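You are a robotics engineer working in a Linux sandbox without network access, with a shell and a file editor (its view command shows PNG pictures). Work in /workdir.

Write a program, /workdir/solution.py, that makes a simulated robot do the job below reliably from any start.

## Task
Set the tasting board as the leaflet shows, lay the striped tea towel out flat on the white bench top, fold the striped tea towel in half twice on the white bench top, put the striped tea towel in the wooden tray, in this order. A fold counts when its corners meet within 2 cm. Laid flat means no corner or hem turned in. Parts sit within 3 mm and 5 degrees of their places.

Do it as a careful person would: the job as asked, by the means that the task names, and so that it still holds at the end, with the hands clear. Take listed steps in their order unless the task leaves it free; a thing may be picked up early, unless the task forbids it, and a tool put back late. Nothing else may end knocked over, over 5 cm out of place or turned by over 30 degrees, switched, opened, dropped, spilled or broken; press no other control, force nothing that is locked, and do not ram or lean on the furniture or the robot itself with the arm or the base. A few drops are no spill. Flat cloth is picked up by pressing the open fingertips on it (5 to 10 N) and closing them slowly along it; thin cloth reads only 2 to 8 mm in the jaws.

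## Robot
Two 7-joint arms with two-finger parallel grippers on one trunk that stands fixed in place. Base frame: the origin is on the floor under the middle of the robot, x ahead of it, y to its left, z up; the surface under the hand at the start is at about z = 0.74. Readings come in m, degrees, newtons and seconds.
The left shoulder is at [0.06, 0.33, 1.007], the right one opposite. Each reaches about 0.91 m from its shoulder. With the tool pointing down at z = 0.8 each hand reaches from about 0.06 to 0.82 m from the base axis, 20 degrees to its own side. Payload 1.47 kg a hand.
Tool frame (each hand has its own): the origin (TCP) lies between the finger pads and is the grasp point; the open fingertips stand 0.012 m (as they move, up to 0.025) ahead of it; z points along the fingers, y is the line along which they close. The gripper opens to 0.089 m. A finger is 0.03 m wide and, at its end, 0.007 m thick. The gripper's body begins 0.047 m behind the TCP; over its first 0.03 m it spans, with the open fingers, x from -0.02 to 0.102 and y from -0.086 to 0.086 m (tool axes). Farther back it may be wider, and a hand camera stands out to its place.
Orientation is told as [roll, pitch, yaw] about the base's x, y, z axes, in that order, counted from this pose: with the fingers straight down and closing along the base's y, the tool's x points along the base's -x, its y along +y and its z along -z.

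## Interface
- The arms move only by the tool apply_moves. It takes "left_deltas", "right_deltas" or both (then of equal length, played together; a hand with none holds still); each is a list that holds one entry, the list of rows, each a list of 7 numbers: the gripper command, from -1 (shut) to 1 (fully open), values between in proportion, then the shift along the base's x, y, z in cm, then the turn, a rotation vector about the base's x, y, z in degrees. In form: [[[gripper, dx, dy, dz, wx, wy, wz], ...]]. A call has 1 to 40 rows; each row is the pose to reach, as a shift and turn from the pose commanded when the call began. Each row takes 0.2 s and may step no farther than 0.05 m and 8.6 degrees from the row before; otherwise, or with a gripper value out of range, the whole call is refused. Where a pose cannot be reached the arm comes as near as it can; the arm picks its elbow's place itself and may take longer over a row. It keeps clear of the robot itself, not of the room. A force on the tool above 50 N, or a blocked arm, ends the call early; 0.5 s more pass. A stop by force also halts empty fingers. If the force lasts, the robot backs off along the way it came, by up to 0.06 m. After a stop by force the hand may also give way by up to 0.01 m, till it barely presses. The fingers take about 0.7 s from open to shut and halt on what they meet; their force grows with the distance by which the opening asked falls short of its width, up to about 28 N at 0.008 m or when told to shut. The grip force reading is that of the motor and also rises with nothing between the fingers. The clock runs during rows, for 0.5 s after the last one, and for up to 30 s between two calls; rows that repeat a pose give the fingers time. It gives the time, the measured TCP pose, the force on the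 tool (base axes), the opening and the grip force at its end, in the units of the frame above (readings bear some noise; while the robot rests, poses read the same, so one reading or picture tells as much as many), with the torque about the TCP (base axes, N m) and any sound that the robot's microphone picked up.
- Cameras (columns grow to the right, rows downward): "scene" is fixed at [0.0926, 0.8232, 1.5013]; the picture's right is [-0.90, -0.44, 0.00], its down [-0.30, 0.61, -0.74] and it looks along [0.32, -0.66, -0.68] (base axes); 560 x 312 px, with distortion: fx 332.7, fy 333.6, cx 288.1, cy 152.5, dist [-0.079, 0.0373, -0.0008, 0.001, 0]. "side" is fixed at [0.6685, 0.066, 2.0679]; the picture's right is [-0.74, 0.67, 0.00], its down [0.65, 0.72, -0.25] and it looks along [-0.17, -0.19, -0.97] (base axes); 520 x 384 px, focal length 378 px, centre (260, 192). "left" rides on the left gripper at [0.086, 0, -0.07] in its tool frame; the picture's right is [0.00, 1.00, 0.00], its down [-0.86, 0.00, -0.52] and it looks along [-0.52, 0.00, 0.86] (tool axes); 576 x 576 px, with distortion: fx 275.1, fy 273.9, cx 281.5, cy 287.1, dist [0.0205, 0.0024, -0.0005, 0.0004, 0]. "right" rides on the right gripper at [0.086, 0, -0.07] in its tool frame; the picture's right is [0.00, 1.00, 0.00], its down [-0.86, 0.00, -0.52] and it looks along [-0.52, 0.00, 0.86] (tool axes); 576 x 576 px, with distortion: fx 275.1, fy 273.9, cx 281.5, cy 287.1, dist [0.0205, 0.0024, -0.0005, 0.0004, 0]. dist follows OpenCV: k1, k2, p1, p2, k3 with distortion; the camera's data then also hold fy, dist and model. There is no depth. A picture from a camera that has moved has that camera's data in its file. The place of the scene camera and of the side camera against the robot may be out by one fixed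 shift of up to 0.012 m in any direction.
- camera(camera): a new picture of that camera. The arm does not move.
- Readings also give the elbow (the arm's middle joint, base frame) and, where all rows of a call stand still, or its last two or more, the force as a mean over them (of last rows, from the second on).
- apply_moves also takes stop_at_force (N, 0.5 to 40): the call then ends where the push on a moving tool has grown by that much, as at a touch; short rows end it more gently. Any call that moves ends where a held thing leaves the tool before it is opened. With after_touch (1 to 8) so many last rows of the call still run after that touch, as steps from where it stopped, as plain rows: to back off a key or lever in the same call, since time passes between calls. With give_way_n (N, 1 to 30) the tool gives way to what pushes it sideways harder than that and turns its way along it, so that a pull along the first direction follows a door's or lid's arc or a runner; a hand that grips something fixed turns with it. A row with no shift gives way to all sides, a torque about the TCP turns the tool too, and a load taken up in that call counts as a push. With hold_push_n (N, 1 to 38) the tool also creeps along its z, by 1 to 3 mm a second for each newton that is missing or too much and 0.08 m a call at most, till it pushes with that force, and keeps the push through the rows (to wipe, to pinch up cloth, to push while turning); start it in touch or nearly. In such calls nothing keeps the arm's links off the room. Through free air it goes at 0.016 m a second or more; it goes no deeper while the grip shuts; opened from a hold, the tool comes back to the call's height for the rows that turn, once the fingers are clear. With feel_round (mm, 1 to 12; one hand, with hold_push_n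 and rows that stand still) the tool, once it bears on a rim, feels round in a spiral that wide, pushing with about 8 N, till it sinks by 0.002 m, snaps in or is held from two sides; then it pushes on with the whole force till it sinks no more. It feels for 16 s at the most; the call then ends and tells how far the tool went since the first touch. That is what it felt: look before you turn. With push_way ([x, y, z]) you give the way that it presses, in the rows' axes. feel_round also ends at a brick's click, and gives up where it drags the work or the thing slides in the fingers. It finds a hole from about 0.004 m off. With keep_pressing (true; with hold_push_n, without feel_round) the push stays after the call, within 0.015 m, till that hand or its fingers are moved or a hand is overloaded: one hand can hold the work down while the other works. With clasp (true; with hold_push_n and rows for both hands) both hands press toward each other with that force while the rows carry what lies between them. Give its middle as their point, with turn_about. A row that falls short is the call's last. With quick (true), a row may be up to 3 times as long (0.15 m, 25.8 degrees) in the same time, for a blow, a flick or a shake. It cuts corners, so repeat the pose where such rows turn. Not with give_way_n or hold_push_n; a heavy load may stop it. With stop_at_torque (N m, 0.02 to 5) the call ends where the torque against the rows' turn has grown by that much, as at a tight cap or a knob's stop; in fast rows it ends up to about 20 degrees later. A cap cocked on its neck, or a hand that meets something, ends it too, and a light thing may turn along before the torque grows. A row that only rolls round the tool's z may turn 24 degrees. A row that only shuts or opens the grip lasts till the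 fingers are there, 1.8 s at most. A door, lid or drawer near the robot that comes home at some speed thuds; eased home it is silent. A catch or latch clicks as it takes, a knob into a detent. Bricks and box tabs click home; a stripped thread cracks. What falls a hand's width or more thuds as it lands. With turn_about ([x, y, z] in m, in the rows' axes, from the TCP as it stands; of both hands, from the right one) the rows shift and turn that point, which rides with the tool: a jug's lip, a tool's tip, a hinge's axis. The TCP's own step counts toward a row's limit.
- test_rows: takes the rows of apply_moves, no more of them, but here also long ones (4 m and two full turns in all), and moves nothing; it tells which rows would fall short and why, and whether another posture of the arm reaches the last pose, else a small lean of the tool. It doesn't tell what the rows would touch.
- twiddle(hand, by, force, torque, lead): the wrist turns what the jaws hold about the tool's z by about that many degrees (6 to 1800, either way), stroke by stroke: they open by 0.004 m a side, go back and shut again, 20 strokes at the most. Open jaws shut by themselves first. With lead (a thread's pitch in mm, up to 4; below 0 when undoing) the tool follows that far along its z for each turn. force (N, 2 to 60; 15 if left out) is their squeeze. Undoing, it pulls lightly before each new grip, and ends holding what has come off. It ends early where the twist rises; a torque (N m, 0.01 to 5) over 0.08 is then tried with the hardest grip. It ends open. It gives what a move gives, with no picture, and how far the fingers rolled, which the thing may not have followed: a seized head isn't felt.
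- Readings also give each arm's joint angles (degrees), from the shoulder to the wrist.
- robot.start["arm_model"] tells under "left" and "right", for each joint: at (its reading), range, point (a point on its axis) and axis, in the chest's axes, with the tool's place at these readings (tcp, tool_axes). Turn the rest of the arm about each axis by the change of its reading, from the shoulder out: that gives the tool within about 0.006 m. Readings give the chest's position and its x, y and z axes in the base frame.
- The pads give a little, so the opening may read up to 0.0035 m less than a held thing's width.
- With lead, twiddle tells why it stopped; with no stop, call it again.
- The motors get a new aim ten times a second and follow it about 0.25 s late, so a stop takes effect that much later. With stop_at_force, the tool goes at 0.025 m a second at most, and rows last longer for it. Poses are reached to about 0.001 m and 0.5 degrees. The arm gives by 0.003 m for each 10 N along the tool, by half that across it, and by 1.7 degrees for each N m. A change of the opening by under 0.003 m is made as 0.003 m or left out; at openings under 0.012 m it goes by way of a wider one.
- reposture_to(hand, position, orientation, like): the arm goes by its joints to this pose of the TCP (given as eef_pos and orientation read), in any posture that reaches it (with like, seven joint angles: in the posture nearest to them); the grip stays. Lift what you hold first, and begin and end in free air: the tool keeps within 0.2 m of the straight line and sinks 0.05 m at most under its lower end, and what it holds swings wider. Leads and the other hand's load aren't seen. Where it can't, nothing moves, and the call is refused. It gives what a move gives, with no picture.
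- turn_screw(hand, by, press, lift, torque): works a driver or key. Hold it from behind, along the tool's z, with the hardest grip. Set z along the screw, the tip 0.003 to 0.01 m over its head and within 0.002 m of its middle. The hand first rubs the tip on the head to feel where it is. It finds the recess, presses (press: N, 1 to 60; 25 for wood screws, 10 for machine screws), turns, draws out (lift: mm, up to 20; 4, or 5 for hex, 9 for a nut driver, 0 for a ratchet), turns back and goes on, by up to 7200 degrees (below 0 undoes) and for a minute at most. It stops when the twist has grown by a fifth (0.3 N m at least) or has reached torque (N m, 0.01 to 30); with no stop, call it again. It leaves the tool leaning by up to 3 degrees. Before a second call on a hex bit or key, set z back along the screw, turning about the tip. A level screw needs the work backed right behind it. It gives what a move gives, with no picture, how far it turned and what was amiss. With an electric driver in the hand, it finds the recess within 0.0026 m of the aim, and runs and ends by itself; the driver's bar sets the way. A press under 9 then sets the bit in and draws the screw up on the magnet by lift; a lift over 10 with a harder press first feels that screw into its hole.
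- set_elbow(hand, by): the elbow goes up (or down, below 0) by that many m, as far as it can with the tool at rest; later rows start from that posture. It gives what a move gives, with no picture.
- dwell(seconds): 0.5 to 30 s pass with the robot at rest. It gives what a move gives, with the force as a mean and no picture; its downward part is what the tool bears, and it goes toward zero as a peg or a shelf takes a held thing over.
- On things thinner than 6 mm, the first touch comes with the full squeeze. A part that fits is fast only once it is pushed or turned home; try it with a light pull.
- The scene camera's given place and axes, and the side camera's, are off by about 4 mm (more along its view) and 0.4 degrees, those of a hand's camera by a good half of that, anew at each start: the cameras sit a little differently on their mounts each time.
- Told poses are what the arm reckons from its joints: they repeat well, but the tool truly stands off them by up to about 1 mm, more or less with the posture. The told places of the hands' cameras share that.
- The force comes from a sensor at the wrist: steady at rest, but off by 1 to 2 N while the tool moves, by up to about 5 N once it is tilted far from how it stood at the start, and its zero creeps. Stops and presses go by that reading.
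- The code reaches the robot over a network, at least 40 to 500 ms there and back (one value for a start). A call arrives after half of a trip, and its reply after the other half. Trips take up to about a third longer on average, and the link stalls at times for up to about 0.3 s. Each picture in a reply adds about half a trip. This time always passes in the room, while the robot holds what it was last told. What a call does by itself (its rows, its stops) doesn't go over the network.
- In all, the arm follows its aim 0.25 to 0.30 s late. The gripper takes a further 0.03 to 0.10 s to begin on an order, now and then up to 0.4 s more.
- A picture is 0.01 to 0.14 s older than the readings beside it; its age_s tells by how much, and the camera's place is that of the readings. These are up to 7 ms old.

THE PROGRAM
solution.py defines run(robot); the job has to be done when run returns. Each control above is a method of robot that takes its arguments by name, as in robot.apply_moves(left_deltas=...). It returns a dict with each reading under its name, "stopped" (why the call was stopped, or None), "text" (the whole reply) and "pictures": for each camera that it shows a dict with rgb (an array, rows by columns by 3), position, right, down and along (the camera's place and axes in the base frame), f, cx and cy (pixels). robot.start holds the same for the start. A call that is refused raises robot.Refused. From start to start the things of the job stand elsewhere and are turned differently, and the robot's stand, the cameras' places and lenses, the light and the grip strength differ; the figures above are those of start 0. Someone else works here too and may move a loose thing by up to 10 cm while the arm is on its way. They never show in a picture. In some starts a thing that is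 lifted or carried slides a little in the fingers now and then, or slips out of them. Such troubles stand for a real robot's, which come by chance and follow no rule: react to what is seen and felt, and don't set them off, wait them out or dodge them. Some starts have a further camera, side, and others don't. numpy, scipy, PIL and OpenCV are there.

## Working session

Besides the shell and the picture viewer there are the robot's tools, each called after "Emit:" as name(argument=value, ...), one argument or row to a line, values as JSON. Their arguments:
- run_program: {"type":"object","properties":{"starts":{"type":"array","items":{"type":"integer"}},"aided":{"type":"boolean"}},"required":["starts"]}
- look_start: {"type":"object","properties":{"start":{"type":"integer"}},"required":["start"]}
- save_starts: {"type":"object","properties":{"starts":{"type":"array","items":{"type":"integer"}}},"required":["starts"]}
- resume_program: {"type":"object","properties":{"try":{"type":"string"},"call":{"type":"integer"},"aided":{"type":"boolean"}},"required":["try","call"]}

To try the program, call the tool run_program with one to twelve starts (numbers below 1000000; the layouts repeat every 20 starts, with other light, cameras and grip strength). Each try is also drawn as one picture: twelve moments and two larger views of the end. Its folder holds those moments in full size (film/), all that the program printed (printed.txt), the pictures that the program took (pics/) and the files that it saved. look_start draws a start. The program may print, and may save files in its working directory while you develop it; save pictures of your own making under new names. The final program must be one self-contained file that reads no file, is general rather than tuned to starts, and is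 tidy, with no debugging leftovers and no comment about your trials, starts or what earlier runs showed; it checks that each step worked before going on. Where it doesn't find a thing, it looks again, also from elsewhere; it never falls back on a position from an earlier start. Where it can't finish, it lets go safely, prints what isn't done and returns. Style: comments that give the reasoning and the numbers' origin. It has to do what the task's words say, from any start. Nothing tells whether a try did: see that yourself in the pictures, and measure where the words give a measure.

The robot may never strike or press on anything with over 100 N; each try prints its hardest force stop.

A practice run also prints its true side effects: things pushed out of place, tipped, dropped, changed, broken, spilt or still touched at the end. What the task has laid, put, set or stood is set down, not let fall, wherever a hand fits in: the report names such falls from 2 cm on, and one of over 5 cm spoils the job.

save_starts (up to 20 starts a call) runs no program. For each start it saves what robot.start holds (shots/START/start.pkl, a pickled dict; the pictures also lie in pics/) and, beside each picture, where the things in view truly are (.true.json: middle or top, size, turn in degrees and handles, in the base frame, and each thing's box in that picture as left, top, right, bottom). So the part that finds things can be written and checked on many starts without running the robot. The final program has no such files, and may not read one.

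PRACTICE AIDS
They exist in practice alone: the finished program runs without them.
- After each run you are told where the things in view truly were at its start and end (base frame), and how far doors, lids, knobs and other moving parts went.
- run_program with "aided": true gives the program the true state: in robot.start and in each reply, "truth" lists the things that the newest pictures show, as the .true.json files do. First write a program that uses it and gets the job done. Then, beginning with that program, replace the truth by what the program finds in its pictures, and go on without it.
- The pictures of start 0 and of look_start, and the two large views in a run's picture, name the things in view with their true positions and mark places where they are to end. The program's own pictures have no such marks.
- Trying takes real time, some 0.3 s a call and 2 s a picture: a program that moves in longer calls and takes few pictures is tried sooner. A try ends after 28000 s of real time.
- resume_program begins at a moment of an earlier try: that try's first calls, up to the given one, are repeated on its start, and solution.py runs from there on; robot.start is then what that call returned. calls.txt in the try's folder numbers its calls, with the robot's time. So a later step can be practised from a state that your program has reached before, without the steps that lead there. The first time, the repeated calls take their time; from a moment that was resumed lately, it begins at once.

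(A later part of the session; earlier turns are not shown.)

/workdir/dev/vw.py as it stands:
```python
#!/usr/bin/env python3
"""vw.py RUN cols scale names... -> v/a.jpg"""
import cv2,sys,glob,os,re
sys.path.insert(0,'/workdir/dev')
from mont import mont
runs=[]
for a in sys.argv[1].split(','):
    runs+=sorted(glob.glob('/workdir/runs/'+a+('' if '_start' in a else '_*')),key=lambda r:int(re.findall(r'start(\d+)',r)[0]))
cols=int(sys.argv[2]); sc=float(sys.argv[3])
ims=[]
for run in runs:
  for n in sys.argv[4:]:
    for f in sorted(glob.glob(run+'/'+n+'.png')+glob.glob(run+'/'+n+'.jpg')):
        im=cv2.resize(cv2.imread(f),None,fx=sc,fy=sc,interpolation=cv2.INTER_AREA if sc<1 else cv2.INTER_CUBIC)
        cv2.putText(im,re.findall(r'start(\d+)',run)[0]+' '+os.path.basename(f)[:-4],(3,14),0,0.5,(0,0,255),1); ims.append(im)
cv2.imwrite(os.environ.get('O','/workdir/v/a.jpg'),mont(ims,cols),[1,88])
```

```bash
cd /workdir && cat src/10_motion.py src/35_bench.py dev/dbg.py dev/draw.py dev/f2.py dev/rs.sh dev/ts.sh dev/tl.sh
```

```text
from collections import namedtuple

import numpy as np
import cv2
from scipy.optimize import least_squares
from scipy.spatial.transform import Rotation

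HANDS = ("left", "right")
SHOULDER = {"left": np.array([0.06, 0.33]), "right": np.array([0.06, -0.33])}
TOOL_DOWN = np.diag([-1.0, 1.0, -1.0])   # tool axes (columns) at orientation 0, 0, 0
FULL_GAP = 0.089
NEAREST, FARTHEST = 0.14, 0.618          # stretch() with the elbow well inside its limits
AROUND = np.array([(np.cos(a), np.sin(a)) for a in np.radians(range(0, 360, 5))])


class Failed(Exception):
    """A step that could not be done, even after its retries."""


def unit(v):
    v = np.asarray(v, float)
    return v / max(np.linalg.norm(v), 1e-9)


def heading(v):
    return np.degrees(np.arctan2(v[1], v[0]))


def direction(degrees):
    return np.array([np.cos(np.radians(degrees)), np.sin(np.radians(degrees))])


def left_of(v):
    return np.array([-v[1], v[0]])


def wrap(degrees):
    return (degrees + 180.0) % 360.0 - 180.0


def dist(a, b):
    return float(np.linalg.norm(np.asarray(a, float) - b))


class Pose:
    """A hand's place, yaw, lean and opening.

    The yaw is not wrapped, so that it also says which way round the wrist turns. The lean is
    a level vector: the way in which the fingertips swing out of the vertical, in degrees.
    """

    def __init__(self, xy, z, yaw, lean=(0.0, 0.0), gap=FULL_GAP):
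        self.xy = np.array(xy[:2], float)
        self.z, self.yaw, self.gap = float(z), float(yaw), float(gap)
        self.lean = np.array(lean, float)

    def but(self, **changes):
        fields = dict(xy=self.xy, z=self.z, yaw=self.yaw, lean=self.lean, gap=self.gap)
        return Pose(**{**fields, **changes})

    def toward(self, other, t):
        return Pose(*(a + t * (b - a) for a, b in zip(self._fields(), other._fields())))

    def _fields(self):
        return self.xy, self.z, self.yaw, self.lean, self.gap

    @property
    def pos(self):
        return np.array([*self.xy, self.z])

    @property
    def rot(self):
        tilt = Rotation.from_rotvec([self.lean[1], -self.lean[0], 0.0], degrees=True)
        return tilt * Rotation.from_euler("z", self.yaw, degrees=True)

    @property
    def axes(self):
        return self.rot.as_matrix() @ TOOL_DOWN


def mid_yaw(hand, xy):
    """The yaw at which the last joint is mid-range: the camera side faces away from the shoulder."""
    return 180.0 + heading(np.asarray(xy[:2]) - SHOULDER[hand])


def wind(hand, xy, yaw):
    """The same yaw, wound so that the last joint has it within its range."""
    return mid_yaw(hand, xy) + wrap(yaw - mid_yaw(hand, xy))


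def hand_balls(hand, pose):
    """Balls (x, y, z, radius) that cover a hand, its wrist and the near part of its forearm."""
    jaw = pose.gap / 2
    # In tool axes, from the gripper's data and from side views of one hand by the other.
    balls = [(0.093, 0, -0.085, 0.022), (0.06, 0, -0.11, 0.014),      # camera and stalk
             (-0.04, 0, -0.105, 0.026),                               # box on the back
             (0, 0, -0.18, 0.045), (0, 0, -0.25, 0.055)]              # wrist
    for side in (1, -1):
        balls += [(0, side * (jaw + 0.005), 0.003, 0.018), (0, side * (jaw + 0.012), -0.035, 0.02),
                  (0, side * (jaw + 0.027), -0.07, 0.018),            # finger and knuckle
                  (0, side * 0.028, -0.076, 0.03), (0, side * 0.018, -0.13, 0.04)]   # body
    balls = np.array(balls)
    balls[:, :3] = pose.pos + balls[:, :3] @ pose.axes.T
    # The forearm comes from the shoulder's side and passes the wrist on its right.
    back = np.append(unit(SHOULDER[hand] - balls[4, :2]), 0.0)
    right, up = np.append(left_of(back), 0.0), np.array([0.0, 0.0, 1.0])
    arm = [balls[4, :3] + b * back + r * right + u * up
           for b, r, u in ((0.076, 0, 0), (0.076, 0.05, 0), (0.16, 0.04, 0.04), (0.24, 0, 0.07))]
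    return np.vstack([balls, np.column_stack([arm, np.full(len(arm), 0.052)])])


def room_between(left, right):
    """The narrowest gap between the two hands at these poses."""
    a, b = hand_balls("left", left), hand_balls("right", right)
    return (np.linalg.norm(a[:, None, :3] - b[:, :3], axis=2) - a[:, None, 3] - b[:, 3]).min()


def stretch(hand, pose):
    """How far the wrist's bend is from the shoulder; 0.645 m at most for a straight arm."""
    wrist = pose.pos - 0.247 * pose.axes[:, 2]
    return np.linalg.norm(wrist - np.append(SHOULDER[hand], 1.007)) - 0.076


def hand_points(pose):
    """Points on those parts of a hand that come nearest to things on the bench."""
    jaw, tip = pose.gap / 2, fingertip(pose.gap)
    finger = ((0.0, tip), (0.007, tip), (0.012, 0.0), (0.02, -0.02), (0.03, -0.035), (0.042, -0.047))
    points = [(x, side * (jaw + out), z) for out, z in finger
              for x in (-0.015, 0.0, 0.015) for side in (1, -1)]
    points += [(x, y, -0.06) for x in (-0.03, 0.03, 0.06, 0.085, 0.11) for y in (-0.025, 0.0, 0.025)]
    points += [(x, y, z) for x, y in 0.065 * AROUND[::6] for z in (-0.085, -0.2)]
    return pose.pos + np.array(points) @ pose.axes.T


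def fingertip(gap):
    """How far the fingertips stand ahead of the TCP: 12 mm when open, 25 mm when near shut."""
    return np.interp(gap, (0.03, 0.05, 0.07, FULL_GAP), (0.025, 0.024, 0.02, 0.012))


def in_reach(hand, pose, way=None):
    """The pose, leaned as little as will bring its wrist within the arm's range."""
    outward = unit(pose.xy - SHOULDER[hand])
    way = outward if way is None else np.asarray(way, float)
    if stretch(hand, pose) < NEAREST:
        way = -outward
    for degrees in range(0, 71, 2):
        leaned = pose.but(lean=pose.lean + degrees * way)
        if NEAREST <= stretch(hand, leaned) <= FARTHEST:
            break
    return leaned


class Arms:
    """Absolute moves on top of the robot's relative rows."""

    def __init__(self, robot):
        self.robot = robot
        self.reply = robot.start
        self.mount = {h: np.zeros(6) for h in HANDS}
        self.pose = {h: self.measured(h) for h in HANDS}

    def measured(self, hand):
        pos = self.reply[hand + "_eef_pos"]
        rot = Rotation.from_euler("xyz", self.reply[hand + "_orientation"], degrees=True)
        fingers = rot.apply([0.0, 0.0, -1.0])
        lean = unit(fingers[:2]) * np.degrees(np.arccos(np.clip(-fingers[2], -1, 1)))
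        yaw = (Pose(pos, 0, 0, lean).rot.inv() * rot).as_euler("xyz", degrees=True)[2]
        # The last joint's reading tells the winding; the two arms count it in mirrored senses.
        joint = self.reply[hand + "_joint angles"][6] * (1 if hand == "left" else -1)
        near = mid_yaw(hand, pos) + joint
        return Pose(pos, pos[2], near + wrap(yaw - near), lean, self.gap(hand))

    def gap(self, hand):
        return self.reply[hand + "_finger_gap"]

    def force(self, hand):
        return np.array(self.reply.get(hand + "_mean force") or self.reply[hand + "_force"])

    def _rows(self, paths):
        args = {}
        for hand, path in paths.items():
            start, rows, last = self.pose[hand], [], np.zeros(3)
            for pose in path:
                turn = (pose.rot * start.rot.inv()).as_rotvec(degrees=True)
                other = turn - 360.0 * unit(turn)   # the same turn, told the long way round
                last = turn if dist(turn, last) <= dist(other, last) else other
                grip = np.clip(2 * pose.gap / FULL_GAP - 1, -1, 1)
                rows.append([float(v) for v in (grip, *(100 * (pose.pos - start.pos)), *last)])
            args[hand + "_deltas"] = [rows]
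        return args

    def play(self, paths, **options):
        """Plays one pose a row for each hand. True if every hand got to its last pose."""
        count = len(next(iter(paths.values())))
        for first in range(0, count, 40):
            part = {h: p[first:first + 40] for h, p in paths.items()}
            self.reply = self.robot.apply_moves(**self._rows(part), **options)
            arrived = self.reply["stopped"] is None
            for hand, path in part.items():
                want, got = path[-1], self.measured(hand)
                # The hand trails its aim by up to 3 mm as a call ends; more means that the
                # robot has dropped the aim, and its rows then count from where the hand is.
                off = (dist(want.pos, got.pos) > 0.005
                       or (want.rot * got.rot.inv()).magnitude() > np.radians(3))
                if off or self.reply["stopped"] or "hold_push_n" in options:
                    want = got.but(gap=want.gap)
                self.pose[hand] = want
                arrived = arrived and not off
            if not arrived:
                return False
        return True

    def trace(self, ways, step=0.04, turn=8.0, rest=0):
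        """Rows through each hand's waypoints, the hands in step, easing in and out."""
        ways = {h: [self.pose[h]] + (w if isinstance(w, list) else [w]) for h, w in ways.items()}
        legs = len(next(iter(ways.values()))) - 1
        cost = [max(max(dist(w[i].pos, w[i + 1].pos) / step,
                        (abs(w[i].yaw - w[i + 1].yaw) + dist(w[i].lean, w[i + 1].lean)) / turn,
                        1e-3) for w in ways.values()) for i in range(legs)]
        marks = np.concatenate([[0.0], np.cumsum(cost)])
        count = int(np.ceil(marks[-1])) + (1 if marks[-1] > 0.5 else 0)
        speed = np.ones(count)
        speed[[0, -1]] = 0.5
        stations = np.interp(np.cumsum(speed) / speed.sum() * marks[-1], marks, range(legs + 1))
        paths = {}
        for hand, w in ways.items():
            legs_at = np.minimum(stations.astype(int), legs - 1)
            path = [w[i].toward(w[i + 1], s - i).but(gap=w[i + 1].gap)
                    for i, s in zip(legs_at, stations)]
            paths[hand] = path + [path[-1]] * rest
        return paths

    def move(self, ways, step=0.045, turn=8.0, rest=0, **options):
        """Follows the waypoints, unless that would bring the two hands together."""
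        paths = self.trace(ways, step, turn, rest)
        count = len(next(iter(paths.values())))
        poses = {h: paths.get(h, [self.pose[h]] * count) for h in HANDS}
        room = min(map(room_between, poses["left"], poses["right"]))
        if room < min(-0.005, room_between(self.pose["left"], self.pose["right"]) - 0.002):
            raise Failed("the hands would meet")
        return self.play(paths, **options)

    def settle(self, poses):
        """Brings hands in free air to within 0.3 mm of these poses' heights.

        After a press, the robot's aim lies a few millimetres beyond the pose that it told.
        """
        for _ in range(3):
            self.move(poses, rest=2)
            self.pose.update({h: self.pose[h].but(z=self.measured(h).z) for h in poses})
            if all(abs(self.pose[h].z - p.z) < 0.0003 for h, p in poses.items()):
                break

    def grip(self, gaps):
        """Moves the fingers alone; such a row lasts till they are there."""
        self.play({h: [self.pose[h].but(gap=gap)] * 2 for h, gap in gaps.items()})

    def elbow_is_out(self, hand):
        """With the elbow swung far out, the first joint meets its stop on inward reaches."""
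        return abs(self.reply[hand + "_joint angles"][2]) > 40

    def repose(self, hand, joints):
        """Keeps the hand's pose, in the posture nearest to these joint angles."""
        try:
            self.reply = self.robot.reposture_to(hand=hand, position=self.reply[hand + "_eef_pos"],
                                                 orientation=self.reply[hand + "_orientation"], like=joints)
        except self.robot.Refused:
            return   # nothing has moved, and the present posture mostly serves too
        self.pose[hand] = self.measured(hand)

    def picture(self, hand):
        pic = self.robot.camera(camera=hand)["pictures"][hand]
        pic = {**pic, **{k: np.array(pic[k], float) for k in ("position", "right", "down", "along")}}
        return {**remounted(pic, self.mount[hand]), "gap": self.gap(hand)}


class Part:
    def __init__(self, kind, xy, foot_z):
        self.kind, self.xy, self.foot_z = kind, xy, foot_z

    @property
    def block(self):
        return Block(self.xy, self.foot_z + self.kind.height, radius=0.0295)


class Bench:
    """Where things stand, as last seen, and the looks that keep it up to date."""

    def __init__(self, arms):
        self.arms = arms
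        self.tray = self.board = self.edge = self.leaflet = None
        self.parts = []

    def blocks(self, without=None):
        known = [self.tray, self.board, *(self.leaflet or [])]
        return [b for b in known if b] + [p.block for p in self.parts if p is not without]

    def clearance(self, points, without=None):
        return min([b.clearance(points) for b in self.blocks(without)], default=1.0)

    def rise(self, hands, z=CLEAR_Z):
        """Lifts these hands straight up, if they are lower than z."""
        low = {h: in_reach(h, self.arms.pose[h].but(z=z)) for h in hands
               if self.arms.pose[h].z < z - 0.005}
        if low:
            self.arms.move(low)

    def travel(self, poses, rest=0):
        """Takes empty hands to these poses, over everything that stands on the bench."""
        self.rise(poses)
        for z in np.arange(CLEAR_Z, 1.09, 0.035):
            ways = {h: [in_reach(h, p.but(z=max(p.z, z))) for p in (self.arms.pose[h], goal)]
                    for h, goal in poses.items()}
            if all(self.clearance(hand_points(a.toward(b, t))) > 0.01
                   for a, b in ways.values() for t in np.linspace(0.1, 0.9, 9)):
                break
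        self.arms.move({h: way + [in_reach(h, poses[h])] for h, way in ways.items()}, rest=rest)

    def look_at(self, hand, xy, z, yaw):
        """A picture with xy some 12 degrees off straight down, mid-way in the free field."""
        ahead = CAMERA_OUT - 0.21 * (z + CAMERA_UP - BENCH_Z)
        self.travel({hand: Pose(xy + ahead * direction(yaw), z, yaw)}, rest=2)
        return self.arms.picture(hand)

    def survey(self):
        # Both cameras turn inward: that is the short way round from the start, at a height
        # above the leaflet.
        self.arms.move({h: in_reach(h, p.but(z=1.08, gap=FULL_GAP)) for h, p in self.arms.pose.items()})
        self.travel({"left": Pose((0.43, 0.12), 1.08, 90), "right": Pose((0.43, -0.42), 1.08, 270)}, 2)
        self.find_tray(self.arms.picture("right"))
        for count, pic in enumerate(self.left_views()):
            if count and self.board and self.edge and self.leaflet and self.all_parts_seen():
                break
        if not (self.board and self.edge):
            raise Failed("the board or the bench's edge was not found")
        # With no leaflet in sight, nothing behind the board counts as free.
        self.leaflet = self.leaflet or [Block(self.board.xy + (0.29, 0.0), 1.0, (0.3, 0.6))]

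    def left_views(self):
        """Pictures of the left part of the bench from ever new places, each taken in."""
        for xy, z, yaw in (((0.43, 0.12), 1.08, 90), ((0.43, 0.36), 1.08, 90), ((0.55, 0.25), 1.06, 30),
                           ((0.42, -0.05), 1.04, 90), ((0.35, 0.2), 1.0, 180), ((0.35, 0.42), 1.0, 180),
                           ((0.58, 0.4), 1.03, 180), ((0.56, 0.12), 1.03, 180)):
            self.travel({"left": Pose(xy, z, yaw)}, rest=2)
            pic = self.arms.picture("left")
            self.board = find_board(pic) or self.board
            self.edge = self.edge or find_front_edge(pic, self.tray)
            if self.board:
                self.leaflet = self.leaflet or find_leaflet(pic, self.board)
            if self.leaflet:
                self.note_parts(pic)
            yield pic

    def find_tray(self, pic):
        for y in (-0.55, -0.35, -0.6, -0.45):
            tray, whole = find_tray(pic)
            if whole:
                self.tray = tray
                return
            pic = self.look_at("right", tray.xy if tray else np.array([0.45, y]), 1.08,
                               self.arms.pose["right"].yaw)
        raise Failed("the tray was not found")

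    def note_parts(self, pic, centre=None, reach=0.45):
        """Takes in the loose parts that this picture shows."""
        for kind in (BOWL, CUP, LID):
            for xy in find_rings(pic, kind, BENCH_Z, centre, reach):
                # The leaflet has prints of all parts: whatever is seen through it is not there.
                sight = np.linspace(pic["position"], (*xy, BENCH_Z + kind.rim), 30)
                if self.board.beside(xy) > 0.01 and all(b.clearance(sight) > 0 for b in self.leaflet):
                    self.note(Part(kind, xy, BENCH_Z))

    def note(self, part):
        """A part replaces whatever was thought to stand in its place."""
        self.parts = [p for p in self.parts
                      if dist(p.xy, part.xy) > 0.04 or p.foot_z + 0.03 < part.foot_z] + [part]

    def all_parts_seen(self):
        kinds = [p.kind for p in self.parts]
        return CUP in kinds and LID in kinds and kinds.count(BOWL) >= 3

# ---------------- development only ----------------
import time as _time, pickle as _pickle
_T0=_time.time(); _LOG=[]; _N=[0]
def log(*a):
    with open('log.txt','a') as f: f.write(' '.join(np.array2string(x,precision=4,suppress_small=True) if isinstance(x,np.ndarray) else (f'{x:.4g}' if isinstance(x,float) else str(x)) for x in a)+'\n')
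def truth(r,name): return [t for t in (r.get('truth') or []) if t['name']==name]
class Spy:
    def __init__(s,robot):
        s.r=robot; s.start=robot.start; s.Refused=robot.Refused; s.n=0; s.truth=robot.start.get('truth')
        if 'left_eef_pos' not in s.start: s.start={**s.start,**s.dwell(seconds=0.5)}
    def __getattr__(s,name):
        f=getattr(s.r,name)
        def g(**kw):
            r=f(**kw); s.n+=1
            if r.get('truth'): s.truth=r['truth']
            if name=='camera':
                c=kw['camera']; p=r['pictures'][c]
                _pickle.dump({'pic':{k:v for k,v in p.items() if k!='rgb'},'truth':r.get('truth'),'r':{k:v for k,v in r.items() if k not in('pictures','truth','text')}},open(f'c{s.n:03d}_{c}.pkl','wb'))
                log(f'  #{s.n} camera {c}')
            elif name=='test_rows':
                if 'fall short' in r['text']: log(f'  #{s.n} test',r['text'][:260])
            else:
                hs=[h for h in HANDS if h+'_deltas' in kw] or ([kw['hand']] if 'hand' in kw else [])
                extra=[l for l in r['text'].split('\n') if not l.startswith(('clock','left_','right_','chest','left joints','right joints'))]
                o={k:v for k,v in kw.items() if 'deltas' not in k}
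                t=truth(r,'striped tea towel')
                log(f"  #{s.n} {r['clock']:.1f}s/{_time.time()-_T0:.0f} {name[:5]}",o or '',*[f"{h[0]} n{len(kw.get(h+'_deltas',[[]])[0])} {r[h+'_eef_pos']} {r[h+'_orientation']} F{r.get(h+'_mean force') or r[h+'_force']} g{r[h+'_finger_gap']}/{r[h+'_gripper_force']} J{[int(j) for j in r[h+'_joint angles']]}" for h in hs],*[e[:230] for e in extra], ('\n        T '+str(t[0]['own_corners'])+' '+str(t[0]['lies_open'])+' '+str(t[0]['top_z'])) if t and globals().get('LOGT') else '')
            return r
        return g
TN={'brewing cup':'brewing cup','lid':'china lid','bowl':'tasting bowl'}
def near(A,kind,xy):
    T=[t for t in A.robot.truth or [] if t['name']==TN[kind.name]]
    if T:
        t=min(T,key=lambda t:dist(t['centre'][:2],xy)); log('      true',np.array(t['centre'][:2])-xy,'foot',t['foot_top_z'][0],'tilt',t['tilt'])
def tlog(S):
    for t in S.truth or []:
        if t['name'] in('tasting board','brewing cup','china lid','tasting bowl'): log('   true',t['name'],t['centre'],t.get('yaw'),t.get('tilt'),t.get('foot_top_z'))
def draw_view(V,tips=(),C=None,extra=(),txt=''):
    P=V.plan; o=np.clip(P.colour*190,0,255).astype(np.uint8)[...,::-1].copy(); o[~P.seen]//=2
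    o=np.ascontiguousarray(o[::-1,::-1]); H,W=o.shape[:2]
    px=lambda q:(int(W-1-(q[1]-P.low[1])/P.cell),int(H-1-(q[0]-P.low[0])/P.cell))
    for t in tips:
        cv2.line(o,px(t.xy),px(t.xy+0.015*t.inward),(0,255,0),2); cv2.putText(o,f'{100*t.match:.0f}',px(t.xy-0.022*t.inward+[-.006,.012]),0,0.6,(0,110,0) if not t.is_open else (200,0,200),2)
    if C is not None:
        for k,c in enumerate(C): cv2.circle(o,px(c),4,(0,0,255),-1); cv2.putText(o,str(k),px(c),0,0.7,(0,0,255),2)
    for q in extra: cv2.circle(o,px(q),10,(255,255,255),2)
    o=o[130:-130,70:-70].copy(); cv2.putText(o,txt,(3,o.shape[0]-8),0,0.8,(0,0,255),2)
    return o
def tw(W):
    t=truth({'truth':W.arms.robot.truth},'striped tea towel'); return t[0] if t else None
def tsum(W):
    t=tw(W)
    if not t: return ''
    C=np.array(t['own_corners']); S=[dist(C[i,:2],C[j,:2]) for i,j in ((0,1),(2,3),(1,2),(3,0),(0,2),(1,3))]
    return f"open {t['lies_open']} top {t['top_z']} d{[int(round(1e3*x)) for x in S]} z{[int(round(1e3*z-740)) for z in C[:,2]]}".replace(', ',' ')
_K=[0]
def dlook(W,V):
    if not V.found: return log("LOOK nothing")
    _K[0]+=1; t=tw(W)
    cv2.imwrite(f'o{_K[0]:02d}.jpg',draw_view(V,V.tips() if V.found and V.area<0.1 else (),t and t['own_corners'],txt=str(t and t['lies_open'])))
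    log('LOOK',_K[0],'call',W.arms.robot.n,tsum(W),'area',V.area,'' if V.whole else 'NOT WHOLE')
def dwhich(W,*spots):
    t=tw(W)
    if t:
        C=np.array(t['own_corners'])[:,:2]
        log('   is',*[f'c{np.argmin(np.linalg.norm(C-s,axis=1))}@{1e3*np.linalg.norm(C-s,axis=1).min():.0f}' for s in spots])
def dcorners(W,corners):
    t=tw(W)
    if t:
        C=np.array(t['own_corners'])[:,:2]
        log('   corner errors',*[tuple(int(round(1e3*v)) for v in c-C[np.argmin(np.linalg.norm(C-c,axis=1))]) for c in corners])
def dhang(W):
    t=tw(W)
    if t:
        C=np.array(t['own_corners']); m=C.mean(0)
        log('   corners',np.round(m,3),*[str(tuple(int(round(1e3*v)) for v in c-m)).replace(' ','') for c in C])
def save_bench(B):
    _pickle.dump((B.tray.__dict__,B.board.__dict__,B.edge,[b.__dict__ for b in B.leaflet],[(p.kind.name,p.xy,p.foot_z) for p in B.parts],B.arms.mount),open('bench.pkl','wb'))
def load_bench(B,data):
    import base64
    tray,board,B.edge,leaf,parts,B.arms.mount=_pickle.loads(base64.b64decode(data))
    blk=lambda d:Block(d['xy'],d['top'],d['size'],d['yaw'],d['radius'])
    B.tray,B.board,B.leaflet=blk(tray),blk(board),[blk(d) for d in leaf]
    B.parts=[Part({k.name:k for k in (CUP,LID,BOWL)}[n],xy,z) for n,xy,z in parts]
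PAR={}
def snap(A,name,hs=('right',)):
    for h in hs:
        p=A.picture(h); cv2.imwrite(f'z{name}{h[0]}.jpg',p['rgb'][200:480,130:440,::-1])
def report(W,v,name):
    t=tw(W); C=np.array(t['own_corners']) if t else np.zeros((4,3))
    D=lambda i,j:int(round(1e3*dist(C[i],C[j])))
    log('RES',name,'pairs',D(0,3),D(1,2),'all',max(D(i,j) for i in range(4) for j in range(4)),'fit',np.round(1e3*v.rectangle().size),'box',np.round(1e3*Block.round_outline(v.outline,0).size)); dhang(W)
def big(A,name,hand='left'):
    p=A.picture(hand); cv2.imwrite(f'z{name}{hand[0]}.jpg',cv2.resize(p['rgb'][270:420,170:400,::-1],None,fx=2,fy=2,interpolation=cv2.INTER_CUBIC))
def frame(W,o,u,v):
    R=np.array([[*u,0],[*v,0],[0,0,1]]).T
    def rel(name):
        t=tw(W)
        if not t: return
        C=np.array(t['own_corners']); c=np.append(C[:,:2].mean(0) if o is None else o,0.74)
        log('LOOK',name,*[str(tuple(int(round(x)) for x in 1e3*(q-c)@R)).replace(' ','') for q in C])
    return rel
def run(robot):
    S=Spy(robot); A=Arms(S); B=Bench(A)
    rng=np.random.default_rng(int(1e4*(A.pose['left'].xy.sum()+A.pose['right'].z))+2); ch=lambda *a:a[rng.integers(len(a))]
    PAR.update(rounds=12,tmax=700,flat=0.011,taut=1.2,pull=ch(1.0,1.8),ups=(0.0042,0.0034,0.0027),ov=0.009,gap3=0.07,inside=ch(0.035,0.05),roll=ch(0,6),push3=5,high=ch(0.15,0.09))
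    try:
        B.survey(); BoardSetter(B).run(); save_bench(B)
        W=TowelSpreader(B); log('TOWEL call',S.n,'origin',W.origin)
        F=TowelFolder(W)
        v=W.spread_out(); log('FLAT',A.reply['clock'],*[f'{k}={PAR[k]}' for k in ('pull','inside','roll','high')])
        F.fold_first(F.square_up(F.calibrate(v.centre)))
        v=W.look(); report(W,v,'f1')
        way=F.fold_second(v.rectangle())
        v=W.look(); report(W,v,'f2')
        F.carry(v.rectangle(),way)
        v=W.see('right',B.tray.xy,1.05); dlook(W,v); report(W,v,'tray')
    except Exception as e:
        import traceback; log(traceback.format_exc())
#!/bin/bash
# digest + montage of the last run
cd /workdir; R=$(ls -d runs/* | tail -1 | sed 's/runs.//; s/_start.*//'); date +%T; dev/tl.sh $R | sed 's/corners \[[^]]*\]/\n  C/g; s/ call [0-9]*//; s/ d\[[^]]*\] z\[[^]]*\] area [0-9.]*//' | grep -v "^TOWEL\|^---"; python3 dev/vw.py $R ${1:-6} ${2:-0.85} "${@:3}" 2>/dev/null
#!/bin/bash
# very short digest
for r in $(ls -d /workdir/runs/$1_* | sed 's/.*start//' | sort -n); do /workdir/dev/tl.sh $1_start$r | sed -e 's/ top [0-9.]* / /; s/ area [0-9.]*//; s/call [0-9]* //; s/pinched/p/g; s/ d\[.*\] z\[[^]]*\]//; s/LOOK //; s/open //; s/ yaw [-0-9]*//g; s/NOT WHOLE/NW/; s/take //; s/trail/tr/g; s/ is / /; s/p 0.00/p/g; s/span 0./S/; s/ 125 0//; s/faults/F/; s/TOWEL origin.*//; s/^--- [0-9]*_start/#/' | cut -c1-${2:-90} | paste -sd'|' | cut -c1-${3:-900}; done
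#!/bin/bash
# towel-stage digest
case $1 in *_start*) G=/workdir/runs/$1;; *) G="/workdir/runs/$1*";; esac
for r in $G; do echo "--- $(basename $r)"; python3 - "$r/log.txt" <<'P'
import sys,re
t=open(sys.argv[1]).read()
t=t[t.find('TOWEL'):] if 'TOWEL' in t else t[-600:]
t=re.sub(r'\n \[',' [',t); t=re.sub(r'\[ +','[',t); t=re.sub(r' +\]',']',t)
out=''
if 'Traceback' in t:
    k=t.find('Traceback'); tb=t[k:].strip().split('\n'); t=t[:k]+'\nLOOK!! '+' | '.join(x.strip() for x in tb[-4:] if '~~' not in x and '^^' not in x)
for l in t.split('\n'):
    if l.startswith('  #'):
        if out.count('!!')<2 and re.search('passed its limit|out of reach|blocked|fall short',l): out+='\n     !!'+re.sub(r'J\[.*?\]|stops so far.*? N|\(the readings.*','',l)[:250]+'\n    '
    elif l and not l.startswith('        T') and l!='faults None': out+=('\n' if l.startswith('LOOK') else ' ')+re.sub(' +',' ',l.strip())[:260]
print(out.strip())
P
done
```

```bash
cd /workdir && ls runs | tail -3 && dev/rs.sh 6 0.5 'z?l' 'z?r' 'o0?'
```

```text
054_start8
055_start8
056_start8
15:59:24
LOOK 1 open 1.0 top 0.747 pinched 0.0029 0.0029 
  C (-103,100,4) (119,-80,-1) (115,-88,-2) (-130,67,-2) 
  C (-127,76,-1) (128,-73,-1) (127,-76,0) (-129,72,0)
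LOOK 2 open 0.51 top 0.755 RES f1 pairs 5 4 all 295 fit [194. 292.] box [199. 296.] 
  C (-126,76,-1) (128,-73,-1) (126,-76,0) (-128,72,0)
LOOK before (-295,-4,1) (0,-2,1) (0,1,2) (-295,0,2) down -1.3 scooped 0.0023 down -0.8 scooped 0.0023
LOOK shut (-269,-28,1) (0,-2,1) (0,1,2) (-267,-24,6)
LOOK top (-247,-58,1) (0,-2,1) (1,1,2) (-147,-29,103) 0.0023 0.002
LOOK end (-147,-59,14) (0,-2,1) (0,1,2) (-29,-29,16)
LOOK off (-133,-57,13) (0,-2,1) (0,1,2) (-13,-11,15)
LOOK 3 open 0.27 top 0.776 RES f2 pairs 129 4 all 146 fit [156. 197.] box [162. 201.] 
  C (-64,83,5) (24,-31,-7) (22,-34,-6) (17,-17,7)
LOOK before (-97,-40,13) (37,15,1) (36,18,2) (24,6,15) down -3 scooped 0.0043
LOOK shut (-86,-36,7) (32,13,1) (33,16,2) (21,7,15)
LOOK lifted (-80,6,16) (39,-80,1) (36,18,44) (5,56,64)
LOOK laid (-26,-7,11) (-74,-84,1) (47,54,11) (52,36,6)
LOOK off (-28,-7,11) (-74,-83,1) (48,54,12) (53,36,6)
LOOK 4 open 0.3 top 0.81 RES tray pairs 93 184 all 184 fit [180. 206.] box [188. 217.] 
  C (7,28,4) (83,74,-6) (-54,-48,5) (-36,-53,-1)
```

View /workdir/v/a.jpg

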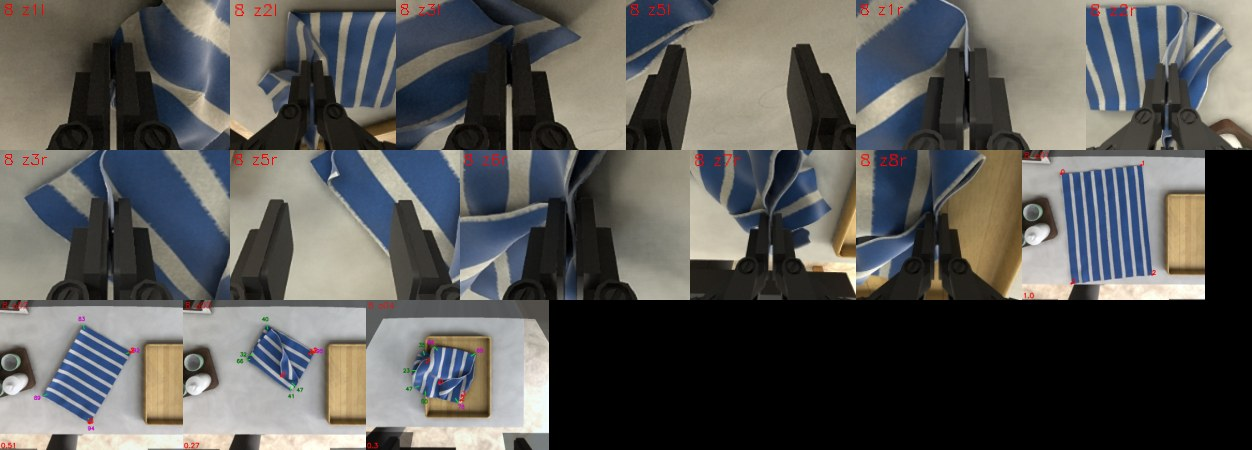

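```bash
cd /workdir && cut -c1-330 runs/056_start8/log.txt | sed -n '18,75p'
```

```text
  #13 494.9s/1033 apply  l n7 [0.4622, 0.0011, 0.8427] [0.1, 0.0, 150.1] F[-0.8, 0.3, -1.0] g0.02/0.1 J[23, 19, 17, 115, -7, 46, 14] r n7 [0.6786, -0.1253, 0.8428] [0.3, 0.2, 150.3] F[-0.3, -0.4, -0.3] g0.0197/0.0 J[26, 43, -11, 75, 8, 61, 43] 
  #14 496.2s/1034 apply  l n2 [0.4626, 0.0006, 0.8694] [0.1, -0.1, 150.0] F[-0.8, 0.5, -1.2] g0.02/0.2 J[23, 16, 17, 113, -6, 50, 13] r n2 [0.6789, -0.1252, 0.8696] [0.3, 0.1, 150.3] F[-0.3, 0.0, -0.3] g0.0197/0.1 J[26, 42, -12, 73, 8, 65, 43] 
  #15 497.9s/1036 apply  l n4 [0.4017, 0.0357, 0.95] [0.0, -0.1, 150.0] F[-1.0, 0.3, -1.5] g0.02/0.1 J[21, -2, 18, 122, 1, 60, 10] 
  #16 502.1s/1040 apply  l n13 [0.3307, 0.5493, 1.0194] [0.0, -0.2, -160.3] F[-0.9, 0.3, -1.0] g0.0887/0.1 J[-11, -27, -22, 132, -10, 73, -9] 
  #17 505.0s/1042 apply  r n10 [0.5549, -0.173, 1.1397] [0.2, 0.1, -179.9] F[-0.44, -0.24, -0.14] g0.0884/0.0 J[25, 11, -9, 75, 1, 94, 16] 
  #18 camera right
LOOK 2 call 18 open 0.51 top 0.755 d[295 295 4 4 295 295] z[1 1 2 2] area 0.05657 
RES f1 pairs 5 4 all 295 fit [194. 292.] box [199. 296.]
   corners [ 0.468 -0.239  0.742] (-126,76,-1) (128,-73,-1) (126,-76,0) (-128,72,0)
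LOOK before (-295,-4,1) (0,-2,1) (0,1,2) (-295,0,2)
  #19 510.0s/1048 apply  l n13 [0.408, 0.0361, 0.8997] [3.5, -0.1, -165.0] F[-0.8, 0.5, -1.2] g0.0496/0.0 J[12, 0, 26, 129, 2, 47, 52] 
  #20 513.4s/1051 apply  l n9 [0.4432, -0.0128, 0.771] [3.4, -0.1, -165.0] F[-0.8, 0.3, -1.1] g0.0496/0.0 J[19, 26, 21, 120, -13, 32, 65] 
  #21 515.9s/1057 apply {'hold_push_n': 12} l n8 [0.4438, -0.0143, 0.7636] [2.9, 0.0, -164.9] F[-3.34, 2.32, 9.27] g0.0513/3.2 J[20, 27, 20, 120, -14, 32, 66] 
down -1.3
  #22 519.8s/1070 apply {'hold_push_n': 12} l n13 [0.4483, -0.0329, 0.7651] [15.4, -0.1, -165.1] F[-3.58, 4.36, 11.51] g0.0023/13.6 J[13, 27, 26, 126, -8, 16, 59] 
scooped 0.0023
  #23 522.9s/1083 apply  r n11 [0.3187, -0.2143, 0.8998] [-3.1, 0.2, 105.1] F[-0.5, 0.0, -0.1] g0.0496/0.0 J[22, -36, 2, 161, 0, 52, 98] 
  #24 525.6s/1093 apply  r n9 [0.3534, -0.165, 0.7706] [-3.0, 0.2, 105.2] F[-0.4, 0.0, 0.3] g0.0496/0.1 J[21, -1, 8, 158, -2, 19, 106] 
  #25 528.1s/1102 apply {'hold_push_n': 12} r n8 [0.3551, -0.1645, 0.7641] [-2.8, 0.1, 105.3] F[-2.59, -0.91, 10.13] g0.0508/3.4 J[21, 0, 8, 158, -2, 18, 106] 
down -0.8
  #26 532.0s/1118 apply {'hold_push_n': 12} r n13 [0.3721, -0.1606, 0.7658] [-15.1, 0.0, 104.6] F[-4.47, -2.32, 11.97] g0.0023/20.4 J[20, 2, 0, 161, -46, 2, 141] 
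scooped 0.0023
LOOK shut (-269,-28,1) (0,-2,1) (0,1,2) (-267,-24,6)
  #27 camera left
  #28 camera right
  #29 536.4s/1138 apply  l n11 [0.5506, -0.0969, 0.8588] [-0.1, 0.0, -120.2] F[-1.1, 0.7, -1.2] g0.0023/13.4 J[33, 42, 10, 75, -8, 63, 105] r n11 [0.4829, -0.2163, 0.8625] [0.1, 0.2, 60.4] F[-0.4, -0.3, -0.2] g0.002/19.8 J[12, 2, 3, 132, 0, 45, 134] 
LOOK top (-247,-58,1) (0,-2,1) (1,1,2) (-147,-29,103)
0.0023 0.002
  #30 camera left
  #31 camera right
  #32 541.2s/1159 apply  l n14 [0.6535, -0.156, 0.7787] [10.7, -14.7, -76.3] F[-1.0, 1.1, -1.0] g0.0023/13.5 J[38, 62, 1, 58, -1, 41, 144] r n14 [0.5844, -0.2756, 0.7762] [0.0, -0.3, 24.5] F[-0.5, 0.2, 0.2] g0.0023/20.2 J[7, 26, -1, 115, 1, 37, 160] 
LOOK end (-147,-59,14) (0,-2,1) (0,1,2) (-29,-29,16)
  #33 camera left
  #34 camera right
  #35 544.1s/1171 apply  l n4 [0.6755, -0.1501, 0.7784] [13.1, -17.7, -77.0] F[-0.9, 0.9, -1.3] g0.0452/0.0 J[37, 63, 1, 58, 0, 36, 142] r n4 [0.5901, -0.2971, 0.7758] [0.0, -0.3, 24.1] F[-0.5, -0.1, -0.1] g0.0447/0.0 J[5, 27, -1, 114, 1, 38, 158] 
  #36 546.0s/1175 apply  l n5 [0.6756, -0.1505, 0.8187] [13.1, -17.7, -77.1] F[-0.9, 1.0, -1.2] g0.0452/0.1 J[37, 59, 1, 58, 0, 40, 142] r n5 [0.5902, -0.2969, 0.8161] [0.0, -0.3, 24.1] F[-0.3, -0.1, -0.2] g0.0447/0.0 J[5, 22, -2, 113, 1, 43, 158] 
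LOOK off (-133,-57,13) (0,-2,1) (0,1,2) (-13,-11,15)
  #37 camera left
  #38 camera right
  #39 548.6s/1180 apply  l n3 [0.6758, -0.15, 0.8706] [14.6, -19.4, -77.5] F[-1.1, 0.9, -1.2] g0.0452/0.0 J[37, 53, 0, 61, 0, 41, 142] r n3 [0.5904, -0.2973, 0.8677] [0.0, -0.3, 24.1] F[-0.2, -0.3, -0.5] g0.0447/0.1 J[6, 17, -2, 111, 1, 50, 158] 
  #40 550.4s/1182 apply  l n4 [0.71, -0.0898, 0.9501] [16.0, -20.8, -77.7] F[-0.9, 1.0, -1.1] g0.0452/0.0 J[29, 46, 4, 61, 0, 46, 137] 
  #41 554.9s/1186 apply  l n18 [0.3296, 0.5504, 1.02] [0.1, -0.2, -159.8] F[-0.8, 0.5, -0.9] g0.0887/0.1 J[-6, -28, -26, 132, -12, 74, -7] 
  #42 560.4s/1191 apply  r n23 [0.5566, -0.1723, 1.1375] [-0.1, -0.1, -179.7] F[-0.18, -0.42, -0.12] g0.0887/0.0 J[5, 11, 14, 74, -2, 93, 19] 
  #43 camera right
LOOK 3 call 43 open 0.27 top 0.776 d[144 18 4 129 145 16] z[13 1 2 15] area 0.02976 
RES f2 pairs 129 4 all 146 fit [156. 197.] box [162. 201.]
   corners [ 0.572 -0.281  0.748] (-64,83,5) (24,-31,-7) (22,-34,-6) (17,-17,7)
LOOK before (-97,-40,13) (37,15,1) (36,18,2) (24,6,15)
  #44 564.1s/1195 apply  r n10 [0.6546, -0.2805, 0.8979] [-7.4, -0.1, -119.9] F[-0.2, 0.0, -0.2] g0.0481/0.1 J[-10, 34, 18, 81, -6, 71, -52] 
  #45 566.8s/1199 apply  r n9 [0.632, -0.2249, 0.7707] [-7.4, -0.1, -120.0] F[-0.2, 0.1, 0.4] g0.0481/0.0 J[-5, 41, 17, 93, -8, 53, -46] 
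  #46 569.4s/1209 apply {'hold_push_n': 12} r n8 [0.6351, -0.2266, 0.7638] [-6.5, 0.1, -120.2] F[-0.4, -2.49, 8.55] g0.0505/3.8 J[-5, 41, 16, 93, -9, 51, -45] 
down -3
  #47 574.5s/1230 apply {'hold_push_n': 12} r n12 [0.6237, -0.2195, 0.7658] [-27.5, 0.3, -119.8] F[3.01, -3.05, 10.63] g0.0043/21.1 J[-8, 55, 20, 70, 0, 78, -52] 
scooped 0.0043
LOOK shut (-86,-36,7) (32,13,1) (33,16,2) (21,7,15)
  #48 camera right
  #49 579.3s/1254 apply  r n17 [0.4824, -0.2496, 0.8584] [-0.8, -0.6, -179.6] F[-0.3, -0.1, -0.7] g0.0029/17.2 J[-2, 2, 13, 134, 0, 44, 9] 
LOOK lifted (-80,6,16) (39,-80,1) (36,18,44) (5,56,64)
```

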